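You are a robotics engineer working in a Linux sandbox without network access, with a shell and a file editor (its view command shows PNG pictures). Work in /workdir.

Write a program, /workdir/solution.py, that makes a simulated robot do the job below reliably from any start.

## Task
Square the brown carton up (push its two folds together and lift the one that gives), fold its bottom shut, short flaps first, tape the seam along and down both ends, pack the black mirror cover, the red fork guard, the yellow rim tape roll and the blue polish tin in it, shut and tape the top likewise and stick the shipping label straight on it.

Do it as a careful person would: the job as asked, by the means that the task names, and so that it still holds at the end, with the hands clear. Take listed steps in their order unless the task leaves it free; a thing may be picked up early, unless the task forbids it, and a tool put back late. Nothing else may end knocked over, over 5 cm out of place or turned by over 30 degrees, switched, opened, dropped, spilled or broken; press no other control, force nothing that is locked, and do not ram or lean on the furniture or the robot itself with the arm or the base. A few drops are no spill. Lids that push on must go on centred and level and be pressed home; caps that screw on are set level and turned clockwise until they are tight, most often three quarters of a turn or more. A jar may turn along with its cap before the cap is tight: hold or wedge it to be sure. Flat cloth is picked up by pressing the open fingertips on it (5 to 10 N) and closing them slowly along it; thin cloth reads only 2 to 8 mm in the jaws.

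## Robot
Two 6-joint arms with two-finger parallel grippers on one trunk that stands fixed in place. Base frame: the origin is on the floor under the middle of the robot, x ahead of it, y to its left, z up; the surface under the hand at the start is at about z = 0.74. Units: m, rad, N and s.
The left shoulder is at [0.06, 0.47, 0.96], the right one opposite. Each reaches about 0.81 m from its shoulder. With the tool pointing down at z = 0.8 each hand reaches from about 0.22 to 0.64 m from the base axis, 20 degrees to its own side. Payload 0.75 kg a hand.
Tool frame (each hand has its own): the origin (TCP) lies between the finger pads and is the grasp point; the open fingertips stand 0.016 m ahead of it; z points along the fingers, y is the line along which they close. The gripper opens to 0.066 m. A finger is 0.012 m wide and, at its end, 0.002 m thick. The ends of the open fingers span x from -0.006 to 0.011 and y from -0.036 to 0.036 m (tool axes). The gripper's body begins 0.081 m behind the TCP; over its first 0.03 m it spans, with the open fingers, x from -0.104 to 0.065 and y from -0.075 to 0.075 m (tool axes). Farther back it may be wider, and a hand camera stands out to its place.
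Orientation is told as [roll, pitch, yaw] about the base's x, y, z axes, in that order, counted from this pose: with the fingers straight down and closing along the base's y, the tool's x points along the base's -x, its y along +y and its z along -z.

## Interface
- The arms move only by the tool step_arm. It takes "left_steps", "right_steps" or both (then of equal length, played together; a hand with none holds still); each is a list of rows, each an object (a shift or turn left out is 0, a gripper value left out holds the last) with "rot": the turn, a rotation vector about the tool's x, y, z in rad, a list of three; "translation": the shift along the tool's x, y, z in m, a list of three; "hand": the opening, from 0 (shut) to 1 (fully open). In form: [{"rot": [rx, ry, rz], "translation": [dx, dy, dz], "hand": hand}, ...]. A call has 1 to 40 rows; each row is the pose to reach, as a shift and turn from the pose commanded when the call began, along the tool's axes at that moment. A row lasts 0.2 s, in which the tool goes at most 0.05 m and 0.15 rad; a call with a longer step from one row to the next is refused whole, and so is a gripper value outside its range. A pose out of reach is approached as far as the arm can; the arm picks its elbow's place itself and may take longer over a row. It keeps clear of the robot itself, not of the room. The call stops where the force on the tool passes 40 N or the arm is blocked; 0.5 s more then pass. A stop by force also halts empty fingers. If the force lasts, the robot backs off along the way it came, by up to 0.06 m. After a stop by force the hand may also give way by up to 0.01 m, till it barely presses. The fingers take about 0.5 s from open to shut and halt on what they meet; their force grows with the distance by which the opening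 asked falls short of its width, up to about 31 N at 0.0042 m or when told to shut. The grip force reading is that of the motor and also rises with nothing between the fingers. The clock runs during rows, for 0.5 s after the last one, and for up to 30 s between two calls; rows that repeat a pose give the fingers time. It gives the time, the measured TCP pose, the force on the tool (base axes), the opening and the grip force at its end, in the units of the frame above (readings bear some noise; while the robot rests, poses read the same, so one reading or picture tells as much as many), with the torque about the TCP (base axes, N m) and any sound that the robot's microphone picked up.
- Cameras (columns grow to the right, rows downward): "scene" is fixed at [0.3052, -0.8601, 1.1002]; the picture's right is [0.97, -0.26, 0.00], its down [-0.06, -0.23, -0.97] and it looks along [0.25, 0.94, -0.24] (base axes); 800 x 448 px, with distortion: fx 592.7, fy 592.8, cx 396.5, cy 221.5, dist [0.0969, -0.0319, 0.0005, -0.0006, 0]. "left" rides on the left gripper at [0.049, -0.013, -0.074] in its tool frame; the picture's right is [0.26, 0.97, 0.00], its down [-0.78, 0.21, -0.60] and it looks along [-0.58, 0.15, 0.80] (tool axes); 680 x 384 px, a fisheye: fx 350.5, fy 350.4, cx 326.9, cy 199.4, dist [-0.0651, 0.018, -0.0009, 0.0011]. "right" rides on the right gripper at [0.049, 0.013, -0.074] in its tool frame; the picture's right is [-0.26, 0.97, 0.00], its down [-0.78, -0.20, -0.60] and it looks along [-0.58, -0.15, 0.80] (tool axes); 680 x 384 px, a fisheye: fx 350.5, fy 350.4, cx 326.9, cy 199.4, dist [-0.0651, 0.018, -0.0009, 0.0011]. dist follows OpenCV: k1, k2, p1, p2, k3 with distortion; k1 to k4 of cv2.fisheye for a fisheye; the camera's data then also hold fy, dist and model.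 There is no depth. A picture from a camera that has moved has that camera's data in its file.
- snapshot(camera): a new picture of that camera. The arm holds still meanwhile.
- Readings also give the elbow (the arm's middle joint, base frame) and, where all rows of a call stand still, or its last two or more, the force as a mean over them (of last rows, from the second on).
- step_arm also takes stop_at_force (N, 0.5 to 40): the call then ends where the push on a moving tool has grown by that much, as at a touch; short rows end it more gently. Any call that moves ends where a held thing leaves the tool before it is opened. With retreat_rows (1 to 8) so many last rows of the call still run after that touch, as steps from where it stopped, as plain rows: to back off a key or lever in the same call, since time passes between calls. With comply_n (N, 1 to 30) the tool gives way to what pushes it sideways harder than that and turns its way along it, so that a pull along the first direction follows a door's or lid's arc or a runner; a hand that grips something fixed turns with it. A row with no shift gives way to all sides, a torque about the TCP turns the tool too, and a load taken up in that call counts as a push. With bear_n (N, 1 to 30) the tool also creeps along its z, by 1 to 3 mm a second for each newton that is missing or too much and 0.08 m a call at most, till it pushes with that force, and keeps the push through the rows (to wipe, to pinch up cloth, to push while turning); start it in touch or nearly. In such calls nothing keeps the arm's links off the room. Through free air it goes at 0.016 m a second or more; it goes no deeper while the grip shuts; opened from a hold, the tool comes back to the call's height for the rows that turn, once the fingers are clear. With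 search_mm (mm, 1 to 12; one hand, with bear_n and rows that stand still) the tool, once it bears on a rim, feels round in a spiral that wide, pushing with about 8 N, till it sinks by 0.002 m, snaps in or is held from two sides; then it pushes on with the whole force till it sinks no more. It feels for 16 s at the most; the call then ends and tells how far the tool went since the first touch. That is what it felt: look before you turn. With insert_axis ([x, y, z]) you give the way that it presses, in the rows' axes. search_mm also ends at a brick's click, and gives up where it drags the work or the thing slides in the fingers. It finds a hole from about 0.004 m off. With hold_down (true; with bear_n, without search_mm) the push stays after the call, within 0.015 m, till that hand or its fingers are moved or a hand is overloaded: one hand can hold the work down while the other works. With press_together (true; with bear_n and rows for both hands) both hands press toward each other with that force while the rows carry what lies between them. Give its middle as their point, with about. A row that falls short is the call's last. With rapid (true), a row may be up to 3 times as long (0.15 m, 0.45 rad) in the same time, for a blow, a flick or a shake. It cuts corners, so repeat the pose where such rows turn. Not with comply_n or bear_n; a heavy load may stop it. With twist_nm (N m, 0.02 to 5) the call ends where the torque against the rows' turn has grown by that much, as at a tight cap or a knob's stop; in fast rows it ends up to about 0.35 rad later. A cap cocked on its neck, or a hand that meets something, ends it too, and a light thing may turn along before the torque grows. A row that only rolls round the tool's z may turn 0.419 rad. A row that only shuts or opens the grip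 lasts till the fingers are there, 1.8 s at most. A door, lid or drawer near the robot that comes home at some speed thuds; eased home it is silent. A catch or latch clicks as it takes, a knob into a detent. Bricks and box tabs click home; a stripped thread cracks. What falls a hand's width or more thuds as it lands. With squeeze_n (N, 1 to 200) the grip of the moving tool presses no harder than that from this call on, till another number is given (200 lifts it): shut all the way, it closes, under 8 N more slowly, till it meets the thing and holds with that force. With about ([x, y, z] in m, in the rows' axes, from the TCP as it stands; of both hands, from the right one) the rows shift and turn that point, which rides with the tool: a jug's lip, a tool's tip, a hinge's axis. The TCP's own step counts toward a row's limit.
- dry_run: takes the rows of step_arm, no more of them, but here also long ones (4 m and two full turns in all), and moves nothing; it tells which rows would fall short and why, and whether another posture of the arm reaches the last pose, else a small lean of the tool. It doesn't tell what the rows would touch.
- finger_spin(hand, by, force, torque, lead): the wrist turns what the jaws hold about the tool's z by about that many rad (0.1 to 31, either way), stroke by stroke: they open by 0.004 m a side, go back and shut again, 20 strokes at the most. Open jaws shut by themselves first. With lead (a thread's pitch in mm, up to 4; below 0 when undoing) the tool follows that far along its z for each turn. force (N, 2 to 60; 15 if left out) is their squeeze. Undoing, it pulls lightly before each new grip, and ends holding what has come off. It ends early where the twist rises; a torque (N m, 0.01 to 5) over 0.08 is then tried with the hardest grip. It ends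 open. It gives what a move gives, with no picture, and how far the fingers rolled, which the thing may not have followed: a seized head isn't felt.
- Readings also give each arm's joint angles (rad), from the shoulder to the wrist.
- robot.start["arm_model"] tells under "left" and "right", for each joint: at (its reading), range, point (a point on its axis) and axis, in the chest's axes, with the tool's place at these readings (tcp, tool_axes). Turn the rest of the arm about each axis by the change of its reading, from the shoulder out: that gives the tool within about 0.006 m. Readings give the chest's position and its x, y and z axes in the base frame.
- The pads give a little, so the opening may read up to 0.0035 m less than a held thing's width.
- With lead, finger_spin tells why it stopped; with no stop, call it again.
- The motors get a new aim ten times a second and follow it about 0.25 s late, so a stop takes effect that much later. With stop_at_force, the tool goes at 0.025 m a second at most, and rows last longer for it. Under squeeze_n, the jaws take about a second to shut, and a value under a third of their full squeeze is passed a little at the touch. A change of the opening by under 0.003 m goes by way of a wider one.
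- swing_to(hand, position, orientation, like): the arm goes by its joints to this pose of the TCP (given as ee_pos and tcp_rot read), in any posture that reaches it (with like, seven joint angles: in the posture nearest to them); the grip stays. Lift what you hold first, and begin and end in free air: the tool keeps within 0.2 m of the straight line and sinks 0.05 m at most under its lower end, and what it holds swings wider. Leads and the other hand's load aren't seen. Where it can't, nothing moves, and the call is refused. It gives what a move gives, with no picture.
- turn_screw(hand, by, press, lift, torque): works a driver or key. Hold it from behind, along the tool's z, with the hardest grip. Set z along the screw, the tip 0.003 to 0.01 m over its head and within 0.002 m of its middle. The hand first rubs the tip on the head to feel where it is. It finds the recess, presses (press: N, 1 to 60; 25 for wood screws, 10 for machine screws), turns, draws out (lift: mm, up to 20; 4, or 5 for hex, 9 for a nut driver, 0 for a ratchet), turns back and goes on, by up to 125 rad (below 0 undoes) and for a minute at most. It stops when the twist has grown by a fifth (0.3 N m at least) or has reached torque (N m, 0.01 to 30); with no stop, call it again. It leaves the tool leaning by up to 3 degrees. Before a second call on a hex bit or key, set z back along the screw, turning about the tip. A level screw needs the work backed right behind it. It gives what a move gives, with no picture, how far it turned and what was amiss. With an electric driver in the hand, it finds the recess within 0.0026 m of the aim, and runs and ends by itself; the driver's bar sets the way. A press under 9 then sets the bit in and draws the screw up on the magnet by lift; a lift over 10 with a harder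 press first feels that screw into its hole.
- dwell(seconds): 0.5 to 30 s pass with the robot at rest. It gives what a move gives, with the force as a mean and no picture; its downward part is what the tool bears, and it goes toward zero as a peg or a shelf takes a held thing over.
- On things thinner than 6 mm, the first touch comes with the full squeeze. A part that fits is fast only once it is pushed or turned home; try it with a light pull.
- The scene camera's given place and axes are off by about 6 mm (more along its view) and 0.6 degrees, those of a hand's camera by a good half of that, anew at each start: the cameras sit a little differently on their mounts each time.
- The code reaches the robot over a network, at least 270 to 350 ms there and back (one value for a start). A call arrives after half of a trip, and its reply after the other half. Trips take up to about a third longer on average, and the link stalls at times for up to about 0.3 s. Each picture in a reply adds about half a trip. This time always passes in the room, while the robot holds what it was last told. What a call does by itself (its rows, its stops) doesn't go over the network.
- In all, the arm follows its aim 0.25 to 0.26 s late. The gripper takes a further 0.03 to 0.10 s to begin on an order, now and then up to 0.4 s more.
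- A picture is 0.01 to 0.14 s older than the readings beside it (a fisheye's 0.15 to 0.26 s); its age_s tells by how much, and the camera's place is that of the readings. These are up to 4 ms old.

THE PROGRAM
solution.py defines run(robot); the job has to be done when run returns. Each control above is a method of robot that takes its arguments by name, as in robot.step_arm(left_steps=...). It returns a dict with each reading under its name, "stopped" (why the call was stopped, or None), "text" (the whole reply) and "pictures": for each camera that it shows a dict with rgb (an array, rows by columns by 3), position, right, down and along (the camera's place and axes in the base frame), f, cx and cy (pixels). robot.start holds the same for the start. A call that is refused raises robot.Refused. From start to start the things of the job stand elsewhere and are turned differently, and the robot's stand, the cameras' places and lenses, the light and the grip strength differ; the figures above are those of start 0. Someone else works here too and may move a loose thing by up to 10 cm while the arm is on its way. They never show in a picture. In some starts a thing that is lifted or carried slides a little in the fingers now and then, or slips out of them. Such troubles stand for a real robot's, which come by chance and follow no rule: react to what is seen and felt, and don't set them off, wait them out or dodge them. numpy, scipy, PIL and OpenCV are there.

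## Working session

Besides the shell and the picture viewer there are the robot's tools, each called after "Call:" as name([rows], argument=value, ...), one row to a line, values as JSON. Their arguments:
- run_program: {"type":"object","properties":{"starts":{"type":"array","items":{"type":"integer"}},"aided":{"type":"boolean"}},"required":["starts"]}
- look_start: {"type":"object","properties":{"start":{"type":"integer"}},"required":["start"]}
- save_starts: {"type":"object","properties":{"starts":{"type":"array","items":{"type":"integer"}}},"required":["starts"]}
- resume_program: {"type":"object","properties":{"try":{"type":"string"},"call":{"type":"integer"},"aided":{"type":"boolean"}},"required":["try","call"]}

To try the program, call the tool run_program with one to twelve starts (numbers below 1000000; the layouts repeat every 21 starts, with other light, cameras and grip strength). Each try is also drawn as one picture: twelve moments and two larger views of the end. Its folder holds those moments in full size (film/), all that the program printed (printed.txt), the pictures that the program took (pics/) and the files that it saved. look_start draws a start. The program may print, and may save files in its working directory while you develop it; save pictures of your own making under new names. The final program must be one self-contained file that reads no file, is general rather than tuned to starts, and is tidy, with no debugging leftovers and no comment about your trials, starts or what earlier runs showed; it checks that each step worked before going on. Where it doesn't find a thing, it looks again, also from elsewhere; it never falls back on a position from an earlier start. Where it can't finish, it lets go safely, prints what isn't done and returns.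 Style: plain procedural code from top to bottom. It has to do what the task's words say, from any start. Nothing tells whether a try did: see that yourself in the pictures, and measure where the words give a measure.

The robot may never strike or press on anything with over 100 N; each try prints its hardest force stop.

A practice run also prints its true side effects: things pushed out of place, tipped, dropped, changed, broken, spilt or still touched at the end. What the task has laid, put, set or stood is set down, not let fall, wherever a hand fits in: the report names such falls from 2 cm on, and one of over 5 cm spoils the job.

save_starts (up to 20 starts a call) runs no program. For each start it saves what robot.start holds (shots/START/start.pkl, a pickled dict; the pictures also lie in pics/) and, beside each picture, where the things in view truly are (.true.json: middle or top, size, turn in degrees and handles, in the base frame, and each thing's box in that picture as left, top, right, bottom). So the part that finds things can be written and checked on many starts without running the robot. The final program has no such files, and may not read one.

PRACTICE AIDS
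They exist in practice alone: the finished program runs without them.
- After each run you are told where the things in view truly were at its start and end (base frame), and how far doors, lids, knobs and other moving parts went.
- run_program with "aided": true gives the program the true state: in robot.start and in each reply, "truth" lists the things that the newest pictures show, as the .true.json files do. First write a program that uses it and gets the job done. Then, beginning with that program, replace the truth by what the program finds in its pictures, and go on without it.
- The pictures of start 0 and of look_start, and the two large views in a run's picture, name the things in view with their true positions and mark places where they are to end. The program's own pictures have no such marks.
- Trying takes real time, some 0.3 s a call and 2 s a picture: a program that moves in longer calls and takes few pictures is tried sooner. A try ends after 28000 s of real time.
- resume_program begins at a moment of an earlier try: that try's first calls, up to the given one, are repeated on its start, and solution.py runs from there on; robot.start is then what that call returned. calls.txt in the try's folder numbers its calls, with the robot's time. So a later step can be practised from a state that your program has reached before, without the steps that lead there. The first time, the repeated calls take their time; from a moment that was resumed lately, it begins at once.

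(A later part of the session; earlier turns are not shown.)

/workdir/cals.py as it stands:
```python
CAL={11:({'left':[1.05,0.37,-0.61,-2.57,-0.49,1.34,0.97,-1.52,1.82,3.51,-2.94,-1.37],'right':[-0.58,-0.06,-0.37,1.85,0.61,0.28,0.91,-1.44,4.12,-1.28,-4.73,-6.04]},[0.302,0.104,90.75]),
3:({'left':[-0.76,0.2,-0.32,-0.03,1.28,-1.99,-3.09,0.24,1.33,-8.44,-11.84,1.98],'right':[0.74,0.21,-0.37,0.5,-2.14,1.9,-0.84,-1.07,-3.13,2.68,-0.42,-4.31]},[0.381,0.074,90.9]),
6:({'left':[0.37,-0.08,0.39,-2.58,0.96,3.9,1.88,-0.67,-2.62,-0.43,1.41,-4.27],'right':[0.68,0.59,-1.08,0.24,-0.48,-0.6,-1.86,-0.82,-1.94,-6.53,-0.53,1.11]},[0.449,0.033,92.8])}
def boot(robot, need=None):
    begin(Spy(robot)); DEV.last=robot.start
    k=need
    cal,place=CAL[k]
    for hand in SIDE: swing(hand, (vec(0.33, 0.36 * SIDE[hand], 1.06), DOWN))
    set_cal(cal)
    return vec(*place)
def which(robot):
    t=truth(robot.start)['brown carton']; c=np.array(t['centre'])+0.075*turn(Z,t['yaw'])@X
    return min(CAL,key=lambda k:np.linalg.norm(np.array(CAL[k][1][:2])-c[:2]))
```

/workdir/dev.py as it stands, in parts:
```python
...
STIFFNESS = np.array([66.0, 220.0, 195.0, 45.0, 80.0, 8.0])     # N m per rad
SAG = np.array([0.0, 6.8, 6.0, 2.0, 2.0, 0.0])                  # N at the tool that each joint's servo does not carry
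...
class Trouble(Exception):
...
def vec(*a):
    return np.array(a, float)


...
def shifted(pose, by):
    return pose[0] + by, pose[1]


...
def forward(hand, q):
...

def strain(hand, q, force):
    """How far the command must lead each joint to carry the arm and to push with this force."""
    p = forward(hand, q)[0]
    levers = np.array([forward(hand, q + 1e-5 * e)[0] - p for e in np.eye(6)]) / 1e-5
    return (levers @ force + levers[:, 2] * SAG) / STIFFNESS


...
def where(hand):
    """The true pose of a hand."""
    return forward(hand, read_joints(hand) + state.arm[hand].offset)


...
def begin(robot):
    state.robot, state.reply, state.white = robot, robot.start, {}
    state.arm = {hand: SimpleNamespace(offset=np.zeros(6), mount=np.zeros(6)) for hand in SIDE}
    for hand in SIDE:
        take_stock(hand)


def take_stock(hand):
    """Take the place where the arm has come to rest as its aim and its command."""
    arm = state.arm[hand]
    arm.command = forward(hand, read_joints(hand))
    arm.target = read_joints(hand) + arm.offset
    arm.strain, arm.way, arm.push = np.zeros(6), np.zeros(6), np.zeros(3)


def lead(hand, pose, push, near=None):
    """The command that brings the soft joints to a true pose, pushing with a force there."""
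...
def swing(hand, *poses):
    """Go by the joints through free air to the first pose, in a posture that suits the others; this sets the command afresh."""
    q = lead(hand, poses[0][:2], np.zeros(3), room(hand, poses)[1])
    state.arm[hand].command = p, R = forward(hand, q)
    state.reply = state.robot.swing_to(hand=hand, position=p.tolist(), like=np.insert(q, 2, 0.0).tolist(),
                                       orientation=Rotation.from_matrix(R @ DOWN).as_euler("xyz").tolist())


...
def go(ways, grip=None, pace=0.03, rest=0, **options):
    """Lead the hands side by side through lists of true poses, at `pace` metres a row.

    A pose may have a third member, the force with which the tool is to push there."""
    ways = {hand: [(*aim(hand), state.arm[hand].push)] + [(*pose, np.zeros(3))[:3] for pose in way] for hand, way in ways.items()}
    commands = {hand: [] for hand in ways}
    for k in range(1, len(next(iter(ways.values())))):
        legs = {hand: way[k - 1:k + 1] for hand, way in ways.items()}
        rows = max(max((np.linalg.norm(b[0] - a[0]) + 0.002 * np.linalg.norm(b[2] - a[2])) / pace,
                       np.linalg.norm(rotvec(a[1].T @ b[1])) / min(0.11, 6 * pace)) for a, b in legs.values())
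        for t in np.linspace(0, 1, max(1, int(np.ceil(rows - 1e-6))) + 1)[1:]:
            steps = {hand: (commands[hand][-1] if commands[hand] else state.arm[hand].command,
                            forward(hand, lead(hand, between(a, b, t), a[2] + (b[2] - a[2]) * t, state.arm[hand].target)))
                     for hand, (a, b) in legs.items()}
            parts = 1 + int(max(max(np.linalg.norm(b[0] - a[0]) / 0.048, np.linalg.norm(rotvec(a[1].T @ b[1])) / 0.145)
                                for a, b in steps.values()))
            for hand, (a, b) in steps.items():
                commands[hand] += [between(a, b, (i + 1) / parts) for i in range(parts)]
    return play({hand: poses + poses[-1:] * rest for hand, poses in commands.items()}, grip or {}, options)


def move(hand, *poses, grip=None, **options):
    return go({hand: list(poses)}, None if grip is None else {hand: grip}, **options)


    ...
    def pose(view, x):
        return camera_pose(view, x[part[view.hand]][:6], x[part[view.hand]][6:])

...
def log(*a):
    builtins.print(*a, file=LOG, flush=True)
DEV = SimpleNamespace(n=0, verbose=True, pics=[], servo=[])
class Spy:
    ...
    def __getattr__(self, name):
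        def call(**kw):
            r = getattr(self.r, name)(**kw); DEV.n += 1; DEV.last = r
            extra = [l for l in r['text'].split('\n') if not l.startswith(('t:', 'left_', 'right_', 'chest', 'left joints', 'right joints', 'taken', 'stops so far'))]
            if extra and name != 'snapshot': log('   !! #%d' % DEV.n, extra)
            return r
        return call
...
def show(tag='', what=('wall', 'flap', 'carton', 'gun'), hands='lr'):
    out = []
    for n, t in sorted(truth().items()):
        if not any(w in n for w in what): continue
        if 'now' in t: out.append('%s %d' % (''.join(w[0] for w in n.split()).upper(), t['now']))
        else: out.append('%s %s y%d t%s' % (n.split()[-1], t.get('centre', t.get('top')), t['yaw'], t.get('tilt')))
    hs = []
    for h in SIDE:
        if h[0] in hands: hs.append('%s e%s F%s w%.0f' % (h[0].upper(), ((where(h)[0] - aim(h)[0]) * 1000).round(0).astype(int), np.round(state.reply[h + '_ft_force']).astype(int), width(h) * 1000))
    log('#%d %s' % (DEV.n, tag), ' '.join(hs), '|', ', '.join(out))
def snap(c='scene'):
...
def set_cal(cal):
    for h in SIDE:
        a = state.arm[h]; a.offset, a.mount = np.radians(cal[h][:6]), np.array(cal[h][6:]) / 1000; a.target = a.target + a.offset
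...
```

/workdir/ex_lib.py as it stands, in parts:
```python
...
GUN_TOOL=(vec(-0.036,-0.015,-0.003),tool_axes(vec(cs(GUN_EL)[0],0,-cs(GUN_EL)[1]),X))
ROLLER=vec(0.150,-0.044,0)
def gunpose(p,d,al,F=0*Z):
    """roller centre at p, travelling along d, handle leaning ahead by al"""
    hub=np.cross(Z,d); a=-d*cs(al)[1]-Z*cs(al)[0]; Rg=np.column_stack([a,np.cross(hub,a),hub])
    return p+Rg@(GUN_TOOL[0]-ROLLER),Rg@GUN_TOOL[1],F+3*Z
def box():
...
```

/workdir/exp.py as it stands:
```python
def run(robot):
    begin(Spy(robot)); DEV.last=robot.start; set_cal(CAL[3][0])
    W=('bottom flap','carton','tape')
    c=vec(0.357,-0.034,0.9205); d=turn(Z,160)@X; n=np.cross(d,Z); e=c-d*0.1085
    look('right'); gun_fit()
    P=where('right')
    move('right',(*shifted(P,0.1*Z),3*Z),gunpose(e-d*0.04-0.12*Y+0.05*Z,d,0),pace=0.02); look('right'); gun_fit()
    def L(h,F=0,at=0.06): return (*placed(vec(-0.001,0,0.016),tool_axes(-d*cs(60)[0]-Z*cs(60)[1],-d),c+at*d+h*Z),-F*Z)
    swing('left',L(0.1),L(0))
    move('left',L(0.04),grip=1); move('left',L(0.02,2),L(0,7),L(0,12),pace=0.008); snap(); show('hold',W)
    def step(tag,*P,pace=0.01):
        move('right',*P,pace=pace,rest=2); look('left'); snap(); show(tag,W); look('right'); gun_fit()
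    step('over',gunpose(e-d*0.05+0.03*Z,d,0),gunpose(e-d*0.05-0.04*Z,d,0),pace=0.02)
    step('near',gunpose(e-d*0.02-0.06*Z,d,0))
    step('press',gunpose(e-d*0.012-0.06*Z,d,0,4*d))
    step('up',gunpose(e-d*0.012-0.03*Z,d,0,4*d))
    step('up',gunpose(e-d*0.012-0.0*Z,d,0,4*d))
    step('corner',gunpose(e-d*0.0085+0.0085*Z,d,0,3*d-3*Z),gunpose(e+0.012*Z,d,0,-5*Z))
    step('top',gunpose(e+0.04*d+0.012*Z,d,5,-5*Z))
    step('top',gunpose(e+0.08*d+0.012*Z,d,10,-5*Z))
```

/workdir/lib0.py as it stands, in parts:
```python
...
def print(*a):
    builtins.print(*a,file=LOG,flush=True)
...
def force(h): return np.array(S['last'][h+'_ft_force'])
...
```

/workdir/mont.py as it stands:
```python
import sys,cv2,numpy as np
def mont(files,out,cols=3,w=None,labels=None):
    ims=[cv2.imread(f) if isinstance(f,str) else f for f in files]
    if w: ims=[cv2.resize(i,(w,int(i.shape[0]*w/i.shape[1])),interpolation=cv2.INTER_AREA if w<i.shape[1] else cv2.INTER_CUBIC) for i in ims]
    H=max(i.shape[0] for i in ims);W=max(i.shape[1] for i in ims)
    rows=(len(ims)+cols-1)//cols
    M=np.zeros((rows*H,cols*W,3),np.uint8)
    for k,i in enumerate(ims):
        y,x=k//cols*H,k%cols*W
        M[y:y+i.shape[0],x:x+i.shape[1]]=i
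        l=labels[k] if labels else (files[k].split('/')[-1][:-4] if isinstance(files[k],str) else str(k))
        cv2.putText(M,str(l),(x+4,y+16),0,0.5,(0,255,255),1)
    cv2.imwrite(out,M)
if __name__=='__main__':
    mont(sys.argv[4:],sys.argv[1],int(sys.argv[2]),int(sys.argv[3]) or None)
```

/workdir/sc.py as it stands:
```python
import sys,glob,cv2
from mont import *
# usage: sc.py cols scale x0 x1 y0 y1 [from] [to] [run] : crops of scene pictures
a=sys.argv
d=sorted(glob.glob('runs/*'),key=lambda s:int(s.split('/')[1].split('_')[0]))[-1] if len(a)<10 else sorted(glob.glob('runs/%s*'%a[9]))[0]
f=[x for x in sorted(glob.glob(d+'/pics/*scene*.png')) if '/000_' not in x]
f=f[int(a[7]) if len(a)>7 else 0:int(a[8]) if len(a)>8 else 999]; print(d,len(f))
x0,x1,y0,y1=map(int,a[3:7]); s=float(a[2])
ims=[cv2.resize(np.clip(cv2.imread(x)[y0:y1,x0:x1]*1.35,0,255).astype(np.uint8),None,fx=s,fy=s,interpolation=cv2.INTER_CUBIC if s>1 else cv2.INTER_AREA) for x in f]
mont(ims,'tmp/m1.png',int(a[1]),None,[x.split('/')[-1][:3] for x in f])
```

Call:
resume_program(try="029_start3", call=153, aided=true)

```text
start 3: the program ran to its end; ended at 391 s after 39 calls; force stops 0; side effects: carton back bottom is still touched; carton front bottom is still touched; ct gun is still touched; picture: runs/030_start3/film.png
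truly, at the start (base frame, m): brown carton middle [0.38, 0.145, 0.742], turned -90.0 degrees; black mirror cover middle [0.309, 0.455, 0.755], turned -99.0 degrees; brown carton inside top [0.335, 0.145, 0.818], turned -90.0 degrees; red fork guard middle [0.476, 0.427, 0.753], turned 81.0 degrees; yellow rim tape roll middle [0.571, 0.298, 0.75], turned 113.0 degrees; blue polish tin middle [0.444, 0.308, 0.754], turned 96.0 degrees; shipping label middle [0.535, -0.185, 0.815], turned -90.0 degrees; brown carton back bottom flap middle [0.291, -0.005, 0.751], turned to 0.0 degrees (shut 90.0, open 0.0); brown carton right bottom flap middle [0.295, -0.035, 0.744], turned to -0.0 degrees (shut 90.0, open 0.0); brown carton back wall middle [0.38, -0.005, 0.751], turned to 178.0 degrees (shut 90.0, open 0.0); brown carton right wall middle [0.38, -0.035, 0.744], turned to 2.0 degrees (shut 90.0, open 0.0); brown carton front bottom flap middle [0.291, 0.145, 0.742], turned to 0.0 degrees (shut 90.0, open 0.0); brown carton left bottom flap middle [0.295, 0.175, 0.748], turned to 0.0 degrees (shut 90.0, open 0.0); brown carton back top flap middle [0.469, -0.005, 0.751], turned to 0.0 degrees (shut 90.0, open 0.0); brown carton right top flap middle [0.465, -0.035, 0.744], turned to -0.0 degrees (shut 90.0, open 0.0); brown carton left wall middle [0.38, 0.175, 0.748], turned to 2.0 degrees (shut 90.0, open 0.0)
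truly, at the end (base frame, m): brown carton middle [0.385, 0.038, 0.866], turned 160.0 degrees; black mirror cover middle [0.309, 0.455, 0.755], turned -99.0 degrees; brown carton inside top [0.359, -0.034, 0.911], turned 160.0 degrees; red fork guard middle [0.476, 0.427, 0.753], turned 81.0 degrees; yellow rim tape roll middle [0.571, 0.298, 0.75], turned 113.0 degrees; blue polish tin middle [0.444, 0.308, 0.754], turned 96.0 degrees; shipping label middle [0.535, -0.185, 0.815], turned -90.0 degrees; brown carton right bottom flap middle [0.293, -0.01, 0.913], turned to 90.0 degrees (shut 90.0, open 0.0); red tape gun middle [0.399, -0.048, 1.1], turned -13.0 degrees; brown carton right wall middle [0.257, 0.003, 0.866], turned to 89.0 degrees (shut 90.0, open 0.0); brown carton back bottom flap middle [0.343, -0.069, 0.917], turned to 90.3 degrees (shut 90.0, open 0.0); brown carton front bottom flap middle [0.372, 0.002, 0.917], turned to 90.3 degrees (shut 90.0, open 0.0); brown carton back wall middle [0.33, -0.105, 0.866], turned to 91.0 degrees (shut 90.0, open 0.0); brown carton left bottom flap middle [0.422, -0.057, 0.913], turned to 90.0 degrees (shut 90.0, open 0.0); brown carton right top flap middle [0.257, 0.003, 0.781], turned to 0.0 degrees (shut 90.0, open 0.0); brown carton back top flap middle [0.33, -0.105, 0.778], turned to 0.1 degrees (shut 90.0, open 0.0)
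truly, parts that move: brown carton back bottom flap turns from 90 (shut) to 0 (open) degrees: 0 at the start, 0 to 90.3 on the way, 90.3 at the end; brown carton right bottom flap turns from 90 (shut) to 0 (open) degrees: -0 at the start, -0 to 90 on the way, 90 at the end; brown carton back wall turns from 90 (shut) to 0 (open) degrees: 178 at the start, 91 to 178 on the way, 91 at the end; brown carton right wall turns from 90 (shut) to 0 (open) degrees: 2 at the start, 2 to 89 on the way, 89 at the end; brown carton front bottom flap turns from 90 (shut) to 0 (open) degrees: 0 at the start, 0 to 90.3 on the way, 90.3 at the end; brown carton left bottom flap turns from 90 (shut) to 0 (open) degrees: 0 at the start, 0 to 90 on the way, 90 at the end; brown carton back top flap turns from 90 (shut) to 0 (open) degrees: 0 at the start, 0 to 0.2 on the way, 0.1 at the end; brown carton right top flap turns from 90 (shut) to 0 (open) degrees: -0 at the start, -0 to -0 on the way, 0 at the end
```

```bash
cd /workdir && ./lg 230; python3 sc.py 5 1 260 640 0 400
```

```text
/workdir/runs/030_start3
   gun el 68.5 skew 9.9 [-38.2 -12.7  -8.2] roller [ 0.52  -0.288  0.91 ]
   gun el 67.2 skew 10.1 [-44.4 -14.9 -19.3] roller [ 0.5   -0.209  0.987]
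#7 hold L e[-1  0 -2] F[ 1 -2 16] w66 R e[-4 -3 25] F[ 4  0 -4] w22 | BBF 90, carton [0.385, 0.038, 0.866] y160 t90, FBF 90, LBF 90, gun [0.534, -0.231, 1.139] y55 t94, RBF 90, roll [0.571, 0.298, 0.75] y113 t0
#10 over L e[-1  0 -2] F[ 1 -2 16] w66 R e[-2  0 35] F[ 1  0 -3] w22 | BBF 90, carton [0.385, 0.038, 0.866] y160 t90, FBF 90, LBF 90, gun [0.549, -0.103, 1.065] y40 t93, RBF 90, roll [0.571, 0.298, 0.75] y113 t0
   gun el 67.7 skew 9.9 [-45.1 -16.8 -19.4] roller [ 0.515 -0.084  0.914]
#14 near L e[-1  0 -2] F[ 1 -1 17] w66 R e[ 1  2 27] F[ 8  5 -4] w22 | BBF 90, carton [0.385, 0.038, 0.866] y160 t90, FBF 90, LBF 90, gun [0.523, -0.089, 1.037] y50 t93, RBF 90, roll [0.571, 0.298, 0.75] y113 t0
   gun el 67.3 skew 9.8 [-44.7 -16.4 -19.2] roller [ 0.487 -0.068  0.886]
#18 press L e[-1  0 -2] F[ 0 -2 17] w66 R e[-2  6 28] F[10  2 -4] w22 | BBF 90, carton [0.385, 0.038, 0.866] y160 t90, FBF 90, LBF 90, gun [0.513, -0.083, 1.039] y18 t92, RBF 90, roll [0.571, 0.298, 0.75] y113 t0
   gun el 67.3 skew 10.8 [-44.  -16.6 -18.4] roller [ 0.48  -0.066  0.887]
#22 up L e[-1  0 -2] F[ 1 -1 17] w66 R e[-10   9  29] F[ 2  0 -7] w22 | BBF 90, carton [0.385, 0.038, 0.866] y160 t90, FBF 90, LBF 90, gun [0.505, -0.08, 1.07] y21 t93, RBF 90, roll [0.571, 0.298, 0.75] y113 t0
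   gun el 67.0 skew 11.7 [-43.4 -17.2 -18.9] roller [ 0.471 -0.061  0.919]
#26 up L e[-1  0 -2] F[ 1 -1 16] w66 R e[-18  15  25] F[-1  0 -8] w22 | BBF 90, carton [0.385, 0.038, 0.866] y160 t90, FBF 90, LBF 90, gun [0.496, -0.073, 1.094] y40 t92, RBF 90, roll [0.571, 0.298, 0.75] y113 t0
   gun el 67.1 skew 11.0 [-43.5 -17.6 -18.3] roller [ 0.458 -0.056  0.944]
#30 corner L e[-1  0 -2] F[ 1 -1 16] w66 R e[-1  1 13] F[ 7  5 -2] w22 | BBF 90, carton [0.385, 0.038, 0.866] y160 t90, FBF 90, LBF 90, gun [0.501, -0.086, 1.094] y16 t91, RBF 90, roll [0.571, 0.298, 0.75] y113 t0
   gun el 67.2 skew 11.4 [-45.2 -17.8 -19. ] roller [ 0.463 -0.071  0.943]
#34 top L e[-1  0 -2] F[ 1 -1 16] w66 R e[-2  0 12] F[ 6  5 -2] w22 | BBF 90, carton [0.385, 0.038, 0.866] y160 t90, FBF 90, LBF 90, gun [0.449, -0.066, 1.098] y-8 t91, RBF 90, roll [0.571, 0.298, 0.75] y113 t0
   gun el 67.2 skew 11.0 [-45.2 -17.2 -18.1] roller [ 0.424 -0.054  0.944]
#38 top L e[-1  0 -2] F[ 1 -1 16] w66 R e[-3  0 12] F[ 5  6 -2] w22 | BBF 90, carton [0.385, 0.038, 0.866] y160 t90, FBF 90, LBF 90, gun [0.399, -0.048, 1.1] y-13 t92, RBF 90, roll [0.571, 0.298, 0.75] y113 t0
   gun el 66.9 skew 10.9 [-45.1 -17.4 -16.9] roller [ 0.387 -0.04   0.944]
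runs/030_start3 9
```

View /workdir/tmp/m1.png

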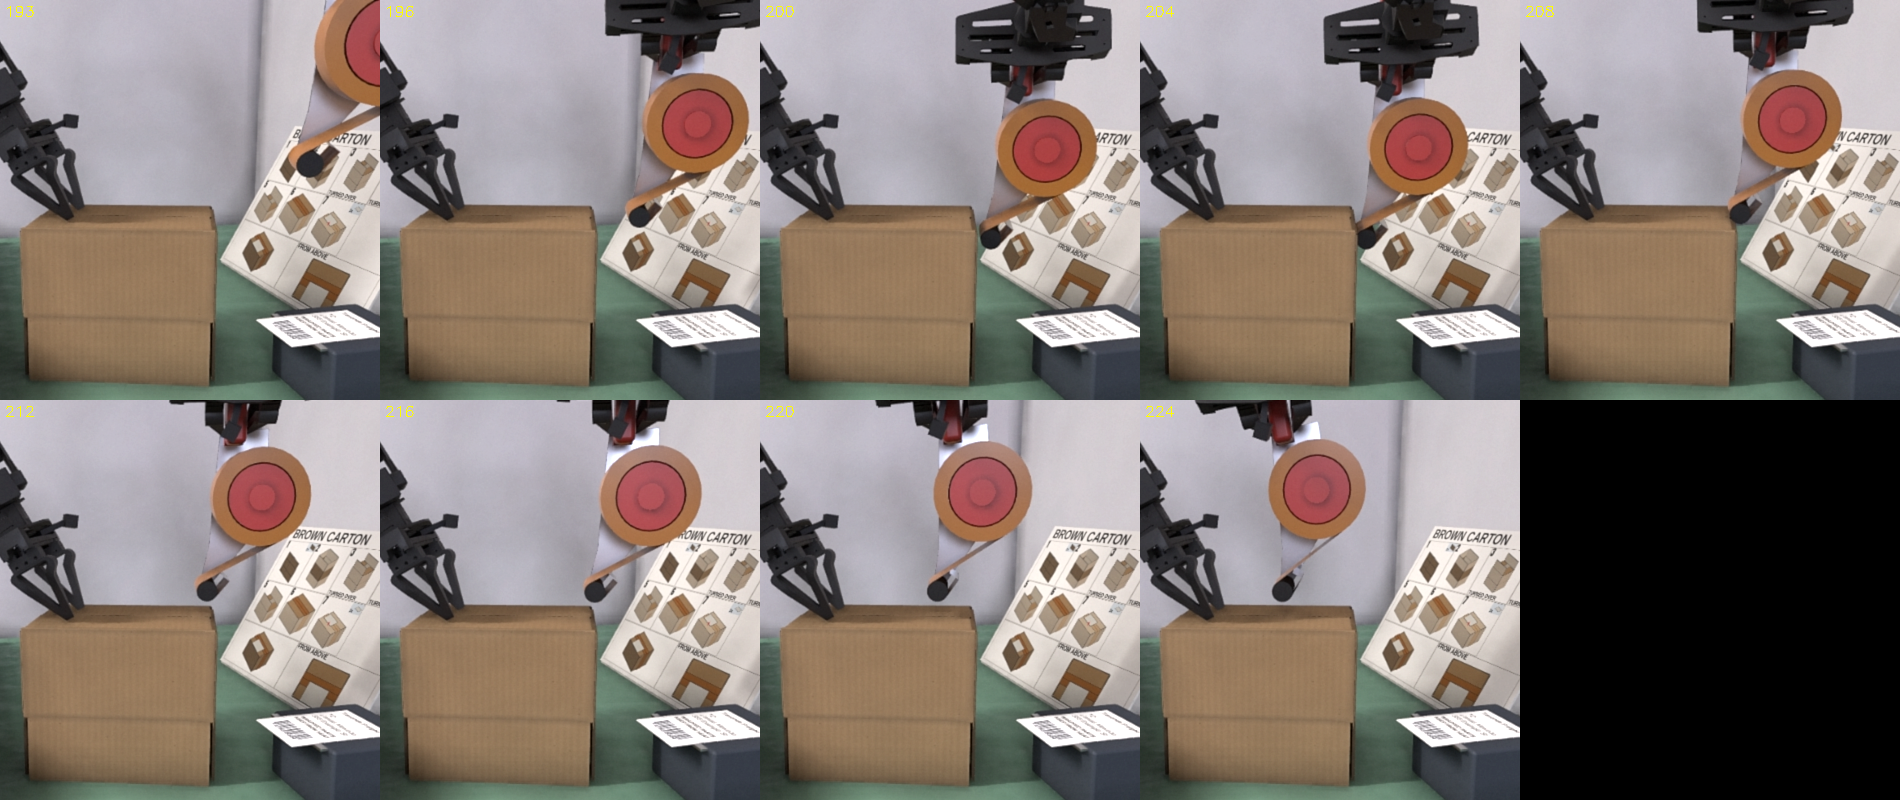

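```bash
cd /workdir && python3 - <<'EOF'
import glob,cv2
from mont import *
d='runs/030_start3/pics/'
r=sorted(glob.glob(d+'*right.png'))[-10:]; l=sorted(glob.glob(d+'*left.png'))[-8:]
mont([r[0],r[1],r[-1],l[2],l[4],l[-1]],'tmp/m1.png',3,640)
EOF
```

```text
(no output)
```

View /workdir/tmp/m1.png

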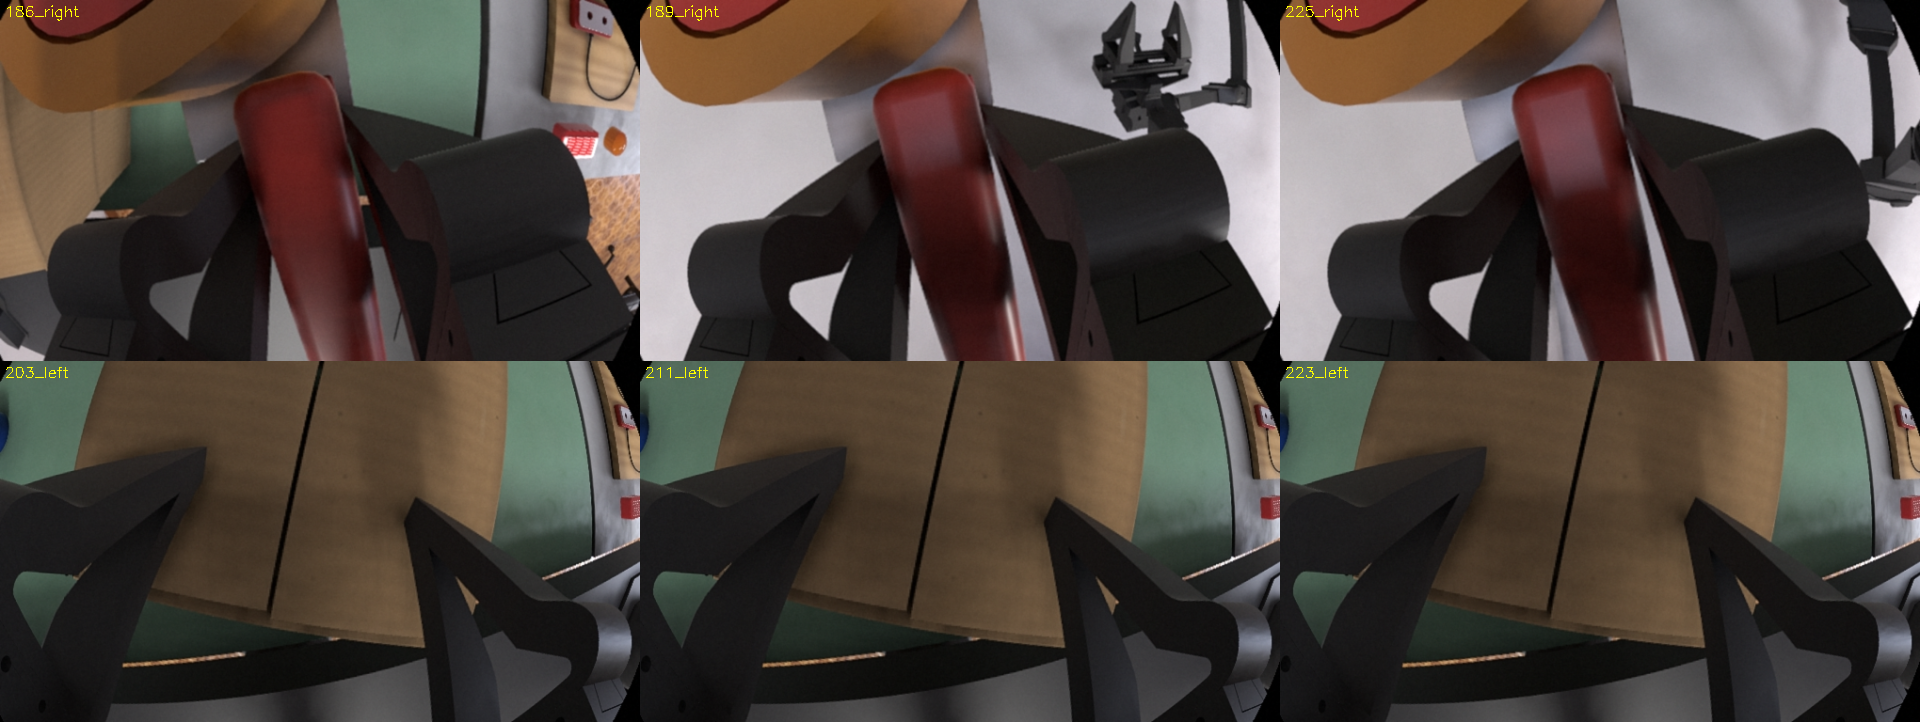

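```bash
cd /workdir && python3 - <<'EOF'
s=open('src/z_dev.py').read()
s=s.replace("""DEV.n += 1; DEV.last = r
""","""DEV.n += 1; DEV.last = r
            keep={k:v for k,v in vars(state).items() if k not in ('robot','reply') and not k.startswith('view')}
            pickle.dump(keep,open('state_%.1f.pkl'%r['t'],'wb'))
""")
s+='''
SAVED=None
def resume(robot):
    begin(Spy(robot)); DEV.last=robot.start
    if SAVED: vars(state).update(pickle.loads(SAVED))
    else: set_cal(CAL[3][0])
'''
open('src/z_dev.py','w').write(s)
open('mk','w').write('''#!/bin/bash
# ./mk [run call]
cd /workdir; cat src/[a-y]*.py src/z_dev.py > dev.py; cat dev.py cals.py ex_lib.py exp.py > solution.py
if [ -n "$1" ]; then python3 - $1 $2 >> solution.py <<'PY'
import sys,glob
d=glob.glob('runs/%s*'%sys.argv[1])[0]
t=float([l.split()[1] for l in open(d+'/calls.txt') if l.split()[0]==sys.argv[2]][0])
f=min(glob.glob(d+'/state_*.pkl'),key=lambda f:abs(float(f.split('state_')[1][:-4])-t))
print(f,t,file=sys.stderr)
print('SAVED=%r'%open(f,'rb').read())
PY
fi
python3 -m py_compile solution.py
''')
s=open('exp.py').read()
s=s.replace("begin(Spy(robot)); DEV.last=robot.start; set_cal(CAL[3][0])","resume(robot)")
s=s.replace("""    P=where('right')
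    move('right',(*shifted(P,0.1*Z),3*Z),""","""    P=where('right'); swing('right',shifted(P,0.04*Z),gunpose(e-d*0.04-0.12*Y+0.05*Z,d,0))
    move('right',(*shifted(P,0.1*Z),3*Z),""")
open('exp.py','w').write(s)
EOF
./mk
```

```text
(no output)
```

Call:
resume_program(try="029_start3", call=153, aided=true)

```text
start 3: the program crashed; ended at 347 s after 1 calls; force stops 0; side effects: ct gun is still touched; picture: runs/031_start3/film.png
truly, at the start (base frame, m): brown carton middle [0.38, 0.145, 0.742], turned -90.0 degrees; black mirror cover middle [0.309, 0.455, 0.755], turned -99.0 degrees; brown carton inside top [0.335, 0.145, 0.818], turned -90.0 degrees; red fork guard middle [0.476, 0.427, 0.753], turned 81.0 degrees; yellow rim tape roll middle [0.571, 0.298, 0.75], turned 113.0 degrees; blue polish tin middle [0.444, 0.308, 0.754], turned 96.0 degrees; shipping label middle [0.535, -0.185, 0.815], turned -90.0 degrees; brown carton back bottom flap middle [0.291, -0.005, 0.751], turned to 0.0 degrees (shut 90.0, open 0.0); brown carton right bottom flap middle [0.295, -0.035, 0.744], turned to -0.0 degrees (shut 90.0, open 0.0); brown carton back wall middle [0.38, -0.005, 0.751], turned to 178.0 degrees (shut 90.0, open 0.0); brown carton right wall middle [0.38, -0.035, 0.744], turned to 2.0 degrees (shut 90.0, open 0.0); brown carton front bottom flap middle [0.291, 0.145, 0.742], turned to 0.0 degrees (shut 90.0, open 0.0); brown carton left bottom flap middle [0.295, 0.175, 0.748], turned to 0.0 degrees (shut 90.0, open 0.0); brown carton back top flap middle [0.469, -0.005, 0.751], turned to 0.0 degrees (shut 90.0, open 0.0); brown carton right top flap middle [0.465, -0.035, 0.744], turned to -0.0 degrees (shut 90.0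, open 0.0); brown carton left wall middle [0.38, 0.175, 0.748], turned to 2.0 degrees (shut 90.0, open 0.0)
truly, at the end (base frame, m): brown carton middle [0.385, 0.038, 0.866], turned 160.0 degrees; brown carton inside top [0.359, -0.034, 0.911], turned 160.0 degrees; shipping label middle [0.535, -0.185, 0.815], turned -90.0 degrees; red tape gun middle [0.371, -0.27, 0.955], turned 9.0 degrees; brown carton front bottom flap middle [0.374, 0.009, 0.94], turned to 52.9 degrees (shut 90.0, open 0.0); brown carton back wall middle [0.33, -0.106, 0.866], turned to 91.0 degrees (shut 90.0, open 0.0); brown carton back bottom flap middle [0.34, -0.078, 0.941], turned to 51.6 degrees (shut 90.0, open 0.0); brown carton right bottom flap middle [0.293, -0.011, 0.915], turned to 87.8 degrees (shut 90.0, open 0.0); brown carton left bottom flap middle [0.422, -0.057, 0.915], turned to 87.9 degrees (shut 90.0, open 0.0); brown carton back top flap middle [0.33, -0.106, 0.778], turned to 0.2 degrees (shut 90.0, open 0.0); brown carton left wall middle [0.458, -0.071, 0.866], turned to 89.0 degrees (shut 90.0, open 0.0); brown carton right wall middle [0.257, 0.003, 0.866], turned to 89.0 degrees (shut 90.0, open 0.0); brown carton left top flap middle [0.458, -0.071, 0.782], turned to 0.0 degrees (shut 90.0, open 0.0); label feeder middle [0.561, -0.185, 0.777], turned -90.0 degrees; brown carton front top flap middle [0.385, 0.037, 0.778], turned to 0.4 degrees (shut 90.0, open 0.0); brown carton right top flap middle [0.257, 0.003, 0.782], turned to 0.0 degrees (shut 90.0, open 0.0)
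truly, parts that move: brown carton back bottom flap turns from 90 (shut) to 0 (open) degrees: 0 at the start, 0 to 51.6 on the way, 51.6 at the end; brown carton right bottom flap turns from 90 (shut) to 0 (open) degrees: -0 at the start, -0 to 87.8 on the way, 87.8 at the end; brown carton back wall turns from 90 (shut) to 0 (open) degrees: 178 at the start, 91 to 178 on the way, 91 at the end; brown carton right wall turns from 90 (shut) to 0 (open) degrees: 2 at the start, 2 to 89 on the way, 89 at the end; brown carton front bottom flap turns from 90 (shut) to 0 (open) degrees: 0 at the start, 0 to 52.9 on the way, 52.9 at the end; brown carton left bottom flap turns from 90 (shut) to 0 (open) degrees: 0 at the start, 0 to 87.9 on the way, 87.9 at the end; brown carton back top flap turns from 90 (shut) to 0 (open) degrees: 0 at the start, 0 to 0.2 on the way, 0.2 at the end; brown carton right top flap turns from 90 (shut) to 0 (open) degrees: -0 at the start, -0 to -0 on the way, 0 at the end
Traceback (most recent call last):
  File "solution.py", line 685, in run
    look('right'); gun_fit()
    ~~~~^^^^^^^^^
  File "solution.py", line 564, in look
    v=_look(hand); DEV.pics.append(dict(n=DEV.n,hand=hand,pose=v.pose,joints=v.joints,lens={k:x for k,x in v.lens.items()},truth=DEV.last.get('truth',[]),white=state.white[hand],hands={h:where(h) for h in SIDE},widths={h:width(h) for h in SIDE}))
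  File "solution.py", line 268, in look
    picture = state.robot.snapshot(camera=hand)["pictures"][hand]
              ~~~~~~~~~~~~~~~~~~~~^^^^^^^^^^^^^
  File "solution.py", line 529, in call
    pickle.dump(keep,open('state_%.1f.pkl'%r['t'],'wb'))
                                           ~^^^^^
KeyError: 't'
```

```bash
cd /workdir && ./lg 200; python3 sc.py 5 1 260 640 0 400
```

```text
/workdir/runs/031_start3
  File "<frozen runpy>", line 88, in _run_code
  File "solution.py", line 685, in run
    look('right'); gun_fit()
    ~~~~^^^^^^^^^
  File "solution.py", line 564, in look
    v=_look(hand); DEV.pics.append(dict(n=DEV.n,hand=hand,pose=v.pose,joints=v.joints,lens={k:x for k,x in v.lens.items()},truth=DEV.last.get('truth',[]),white=state.white[hand],hands={h:where(h) for h in SIDE},widths={h:width(h) for h in SIDE}))
  File "solution.py", line 268, in look
    picture = state.robot.snapshot(camera=hand)["pictures"][hand]
              ~~~~~~~~~~~~~~~~~~~~^^^^^^^^^^^^^
  File "solution.py", line 529, in call
    pickle.dump(keep,open('state_%.1f.pkl'%r['t'],'wb'))
                                           ~^^^^^
KeyError: 't'
runs/031_start3 0Traceback (most recent call last):
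  File "/workdir/sc.py", line 10, in <module>
    mont(ims,'tmp/m1.png',int(a[1]),None,[x.split('/')[-1][:3] for x in f])
    ~~~~^^^^^^^^^^^^^^^^^^^^^^^^^^^^^^^^^^^^^^^^^^^^^^^^^^^^^^^^^^^^^^^^^^^
  File "/workdir/mont.py", line 5, in mont
    H=max(i.shape[0] for i in ims);W=max(i.shape[1] for i in ims)
ValueError: max() iterable argument is empty
```

View /workdir/tmp/m1.png

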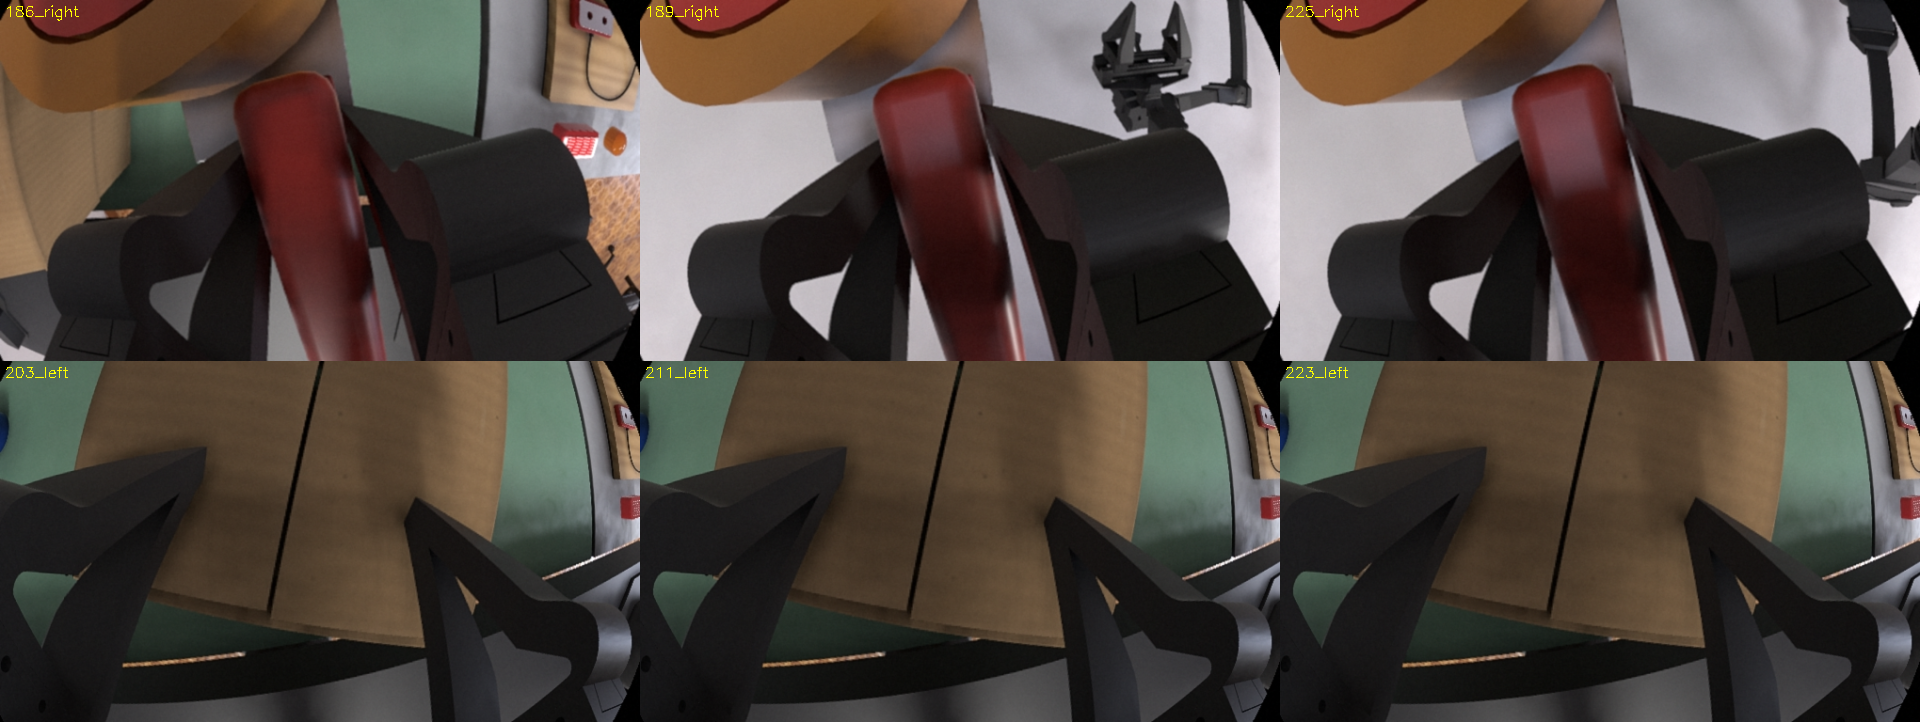

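```bash
cd /workdir && python3 - <<'EOF'
s=open('src/z_dev.py').read()
s=s.replace("open('state_%.1f.pkl'%r['t'],'wb')","open('state_%d.pkl'%(BASE+DEV.n),'wb')").replace("SAVED=None","SAVED=None; BASE=0").replace("log('   !! #%d' % DEV.n","log('   !! #%d' % (BASE+DEV.n)").replace("log('#%d %s' % (DEV.n, tag)","log('#%d %s' % (BASE+DEV.n, tag)")
open('src/z_dev.py','w').write(s)
open('mk','w').write('''#!/bin/bash
# ./mk [run call]
cd /workdir; cat src/[a-y]*.py src/z_dev.py > dev.py; cat dev.py cals.py ex_lib.py exp.py > solution.py
if [ -n "$1" ]; then python3 - $1 $2 >> solution.py <<'PY'
import sys,glob
f=glob.glob('runs/%s*/state_%s.pkl'%tuple(sys.argv[1:3]))
print('BASE=%s'%sys.argv[2])
if f: print('SAVED=%r'%open(f[0],'rb').read())
else: print('no saved state',file=sys.stderr)
PY
fi
python3 -m py_compile solution.py
''')
s=open('src/a_base.py').read()
s=s.replace('''def strain(hand, q, force):
    """How far the command must lead each joint to carry the arm and to push with this force."""
    p = forward(hand, q)[0]
    levers = np.array([forward(hand, q + 1e-5 * e)[0] - p for e in np.eye(6)]) / 1e-5
    return (levers @ force + levers[:, 2] * SAG) / STIFFNESS
''','''def strain(hand, q, push):
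    """How far the command must lead each joint to carry the arm and to exert this force and torque."""
    p, R = forward(hand, q)
    moved = [forward(hand, q + 1e-5 * e) for e in np.eye(6)]
    levers = np.array([[*(a - p), *(B @ R.T)[[2, 0, 1], [1, 2, 0]]] for a, B in moved]) / 1e-5
    return (levers @ push + levers[:, 2] * SAG) / STIFFNESS


def wrench(push=()):
    """A force, or a force and a torque, as six numbers."""
    return np.r_[push, np.zeros(6)][:6]
''')
s=s.replace("arm.strain, arm.way, arm.push = np.zeros(6), np.zeros(6), np.zeros(3)","arm.strain, arm.way, arm.push = np.zeros((3, 6))")
s=s.replace("q = lead(hand, poses[0][:2], np.zeros(3), room","q = lead(hand, poses[0][:2], wrench(*poses[0][2:]), room")
s=s.replace("[(*pose, np.zeros(3))[:3] for pose in way]","[(*pose[:2], wrench(*pose[2:])) for pose in way]")
s=s.replace("0.002 * np.linalg.norm(b[2] - a[2]))","0.002 * np.linalg.norm((b[2] - a[2])[:3]))")
open('src/a_base.py','w').write(s)
s=open('ex_lib.py').read()
s=s.replace("    return p+Rg@(GUN_TOOL[0]-ROLLER),Rg@GUN_TOOL[1],F+3*Z","    t=p+Rg@(GUN_TOOL[0]-ROLLER); w=3.7*Z\n    return t,Rg@GUN_TOOL[1],np.r_[F+w,np.cross(p-t,F)+np.cross(Rg@(vec(0.03,0,0)-GUN_TOOL[0]),w)]")
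open('ex_lib.py','w').write(s)
EOF
./mk 029 153
```

```text
no saved state
```

Call:
resume_program(try="029_start3", call=153, aided=true)

```text
start 3: the program ran to its end; ended at 392 s after 40 calls; force stops 0; side effects: carton back bottom is still touched; carton front bottom is still touched; ct gun is still touched; picture: runs/032_start3/film.png
truly, at the start (base frame, m): brown carton middle [0.38, 0.145, 0.742], turned -90.0 degrees; black mirror cover middle [0.309, 0.455, 0.755], turned -99.0 degrees; brown carton inside top [0.335, 0.145, 0.818], turned -90.0 degrees; red fork guard middle [0.476, 0.427, 0.753], turned 81.0 degrees; yellow rim tape roll middle [0.571, 0.298, 0.75], turned 113.0 degrees; blue polish tin middle [0.444, 0.308, 0.754], turned 96.0 degrees; shipping label middle [0.535, -0.185, 0.815], turned -90.0 degrees; brown carton back bottom flap middle [0.291, -0.005, 0.751], turned to 0.0 degrees (shut 90.0, open 0.0); brown carton right bottom flap middle [0.295, -0.035, 0.744], turned to -0.0 degrees (shut 90.0, open 0.0); brown carton back wall middle [0.38, -0.005, 0.751], turned to 178.0 degrees (shut 90.0, open 0.0); brown carton right wall middle [0.38, -0.035, 0.744], turned to 2.0 degrees (shut 90.0, open 0.0); brown carton front bottom flap middle [0.291, 0.145, 0.742], turned to 0.0 degrees (shut 90.0, open 0.0); brown carton left bottom flap middle [0.295, 0.175, 0.748], turned to 0.0 degrees (shut 90.0, open 0.0); brown carton back top flap middle [0.469, -0.005, 0.751], turned to 0.0 degrees (shut 90.0, open 0.0); brown carton right top flap middle [0.465, -0.035, 0.744], turned to -0.0 degrees (shut 90.0, open 0.0); brown carton left wall middle [0.38, 0.175, 0.748], turned to 2.0 degrees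 (shut 90.0, open 0.0)
truly, at the end (base frame, m): brown carton middle [0.385, 0.038, 0.866], turned 160.0 degrees; black mirror cover middle [0.309, 0.455, 0.755], turned -99.0 degrees; brown carton inside top [0.358, -0.034, 0.911], turned 160.0 degrees; red fork guard middle [0.476, 0.427, 0.753], turned 81.0 degrees; yellow rim tape roll middle [0.571, 0.298, 0.75], turned 113.0 degrees; blue polish tin middle [0.444, 0.308, 0.754], turned 96.0 degrees; shipping label middle [0.535, -0.185, 0.815], turned -90.0 degrees; brown carton right bottom flap middle [0.293, -0.011, 0.913], turned to 90.0 degrees (shut 90.0, open 0.0); brown carton right wall middle [0.257, 0.003, 0.866], turned to 89.0 degrees (shut 90.0, open 0.0); red tape gun middle [0.4, -0.05, 1.079], turned -29.0 degrees; brown carton back bottom flap middle [0.343, -0.069, 0.917], turned to 90.3 degrees (shut 90.0, open 0.0); brown carton front bottom flap middle [0.372, 0.002, 0.917], turned to 90.3 degrees (shut 90.0, open 0.0); brown carton back wall middle [0.33, -0.105, 0.866], turned to 91.0 degrees (shut 90.0, open 0.0); brown carton left bottom flap middle [0.422, -0.057, 0.913], turned to 90.0 degrees (shut 90.0, open 0.0); brown carton right top flap middle [0.257, 0.003, 0.781], turned to 0.0 degrees (shut 90.0, open 0.0); brown carton back top flap middle [0.33, -0.105, 0.778], turned to 0.2 degrees (shut 90.0, open 0.0)
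truly, parts that move: brown carton back bottom flap turns from 90 (shut) to 0 (open) degrees: 0 at the start, 0 to 90.3 on the way, 90.3 at the end; brown carton right bottom flap turns from 90 (shut) to 0 (open) degrees: -0 at the start, -0 to 90 on the way, 90 at the end; brown carton back wall turns from 90 (shut) to 0 (open) degrees: 178 at the start, 91 to 178 on the way, 91 at the end; brown carton right wall turns from 90 (shut) to 0 (open) degrees: 2 at the start, 2 to 89 on the way, 89 at the end; brown carton front bottom flap turns from 90 (shut) to 0 (open) degrees: 0 at the start, 0 to 90.3 on the way, 90.3 at the end; brown carton left bottom flap turns from 90 (shut) to 0 (open) degrees: 0 at the start, 0 to 90 on the way, 90 at the end; brown carton back top flap turns from 90 (shut) to 0 (open) degrees: 0 at the start, 0 to 0.3 on the way, 0.2 at the end; brown carton right top flap turns from 90 (shut) to 0 (open) degrees: -0 at the start, -0 to -0 on the way, 0 at the end
```

```bash
cd /workdir && ./lg 200; python3 sc.py 5 1 260 640 0 400
```

```text
/workdir/runs/032_start3
   gun el 68.5 skew 9.9 [-38.2 -13.1  -8.3] roller [ 0.52  -0.288  0.91 ]
   gun el 54.6 skew 10.5 [-45.  -15.8 -20.4] roller [ 0.513 -0.174  0.961]
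#161 hold L e[-1  0 -2] F[ 0 -1 15] w66 R e[ 1  0 -3] F[ 7  0 -4] w22 | BBF 90, carton [0.385, 0.038, 0.866] y160 t90, FBF 90, LBF 90, gun [0.54, -0.222, 1.108] y70 t103, RBF 90, roll [0.571, 0.298, 0
#164 over L e[-1  0 -2] F[ 1 -2 16] w66 R e[-2  2  2] F[ 7  3 -2] w22 | BBF 90, carton [0.385, 0.038, 0.866] y160 t90, FBF 90, LBF 90, gun [0.547, -0.103, 1.031] y-37 t90, RBF 90, roll [0.571, 0.298, 
   gun el 55.6 skew 10.5 [-47.4 -17.4 -20.9] roller [ 0.506 -0.09   0.881]
#168 near L e[-1  0 -2] F[ 1 -1 16] w66 R e[ 2  1 -5] F[ 9  5 -4] w22 | BBF 90, carton [0.385, 0.038, 0.866] y160 t90, FBF 90, LBF 90, gun [0.52, -0.091, 1.006] y169 t90, RBF 90, roll [0.571, 0.298, 0
   gun el 55.3 skew 10.0 [-46.7 -16.7 -19.7] roller [ 0.478 -0.076  0.856]
#172 press L e[-1  0 -2] F[ 0  0 17] w66 R e[ 2  2 -3] F[12  2 -3] w22 | BBF 90, carton [0.385, 0.038, 0.866] y160 t90, FBF 90, LBF 90, gun [0.514, -0.089, 1.007] y-14 t90, RBF 90, roll [0.571, 0.298,
   gun el 54.9 skew 15.7 [-46.  -21.2 -19.7] roller [ 0.465 -0.068  0.86 ]
   !! #174 ['heard: rip']
#176 up L e[-1  0 -2] F[ 0 -2 17] w66 R e[ 2 -1 -7] F[ 6 -2 -9] w23 | BBF 90, carton [0.385, 0.038, 0.866] y160 t90, FBF 90, LBF 90, gun [0.511, -0.091, 1.033] y-31 t90, RBF 90, roll [0.571, 0.298, 0.
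   gun el 54.1 skew 17.0 [-44.5 -22.1 -20.2] roller [ 0.463 -0.07   0.887]
   !! #178 ['heard: rip']
#180 up L e[-1  0 -2] F[ 2 -2 16] w66 R e[ 0  3 -2] F[ 3 -2 -4] w23 | BBF 90, carton [0.385, 0.038, 0.866] y160 t90, FBF 90, LBF 90, gun [0.507, -0.086, 1.067] y-31 t89, RBF 90, roll [0.571, 0.298, 0.
   gun el 54.4 skew 16.6 [-45.1 -21.2 -19.5] roller [ 0.458 -0.066  0.92 ]
#184 corner L e[-1  0 -2] F[ 1 -1 16] w66 R e[  7  -4 -13] F[8 4 0] w22 | BBF 90, carton [0.385, 0.038, 0.866] y160 t90, FBF 90, LBF 90, gun [0.506, -0.09, 1.066] y3 t91, RBF 90, roll [0.571, 0.298, 0
   gun el 52.1 skew 13.2 [-47.4 -19.1 -20.9] roller [ 0.467 -0.073  0.917]
   !! #186 ['heard: rip']
#188 top L e[-1  0 -2] F[ 1 -1 16] w66 R e[ 2  0 -8] F[8 4 1] w22 | BBF 90, carton [0.385, 0.038, 0.866] y160 t90, FBF 90, LBF 90, gun [0.451, -0.067, 1.076] y-24 t90, RBF 90, roll [0.571, 0.298, 0.75
   gun el 51.3 skew 11.0 [-48.8 -17.4 -20.5] roller [ 0.422 -0.057  0.923]
#192 top L e[-1  0 -2] F[ 1 -1 16] w66 R e[ 0  0 -9] F[6 6 0] w22 | BBF 90, carton [0.385, 0.038, 0.866] y160 t90, FBF 90, LBF 90, gun [0.4, -0.05, 1.079] y-29 t88, RBF 90, roll [0.571, 0.298, 0.75] y
   gun el 52.1 skew 10.6 [-48.9 -17.4 -19.7] roller [ 0.381 -0.049  0.924]
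runs/032_start3 9
```

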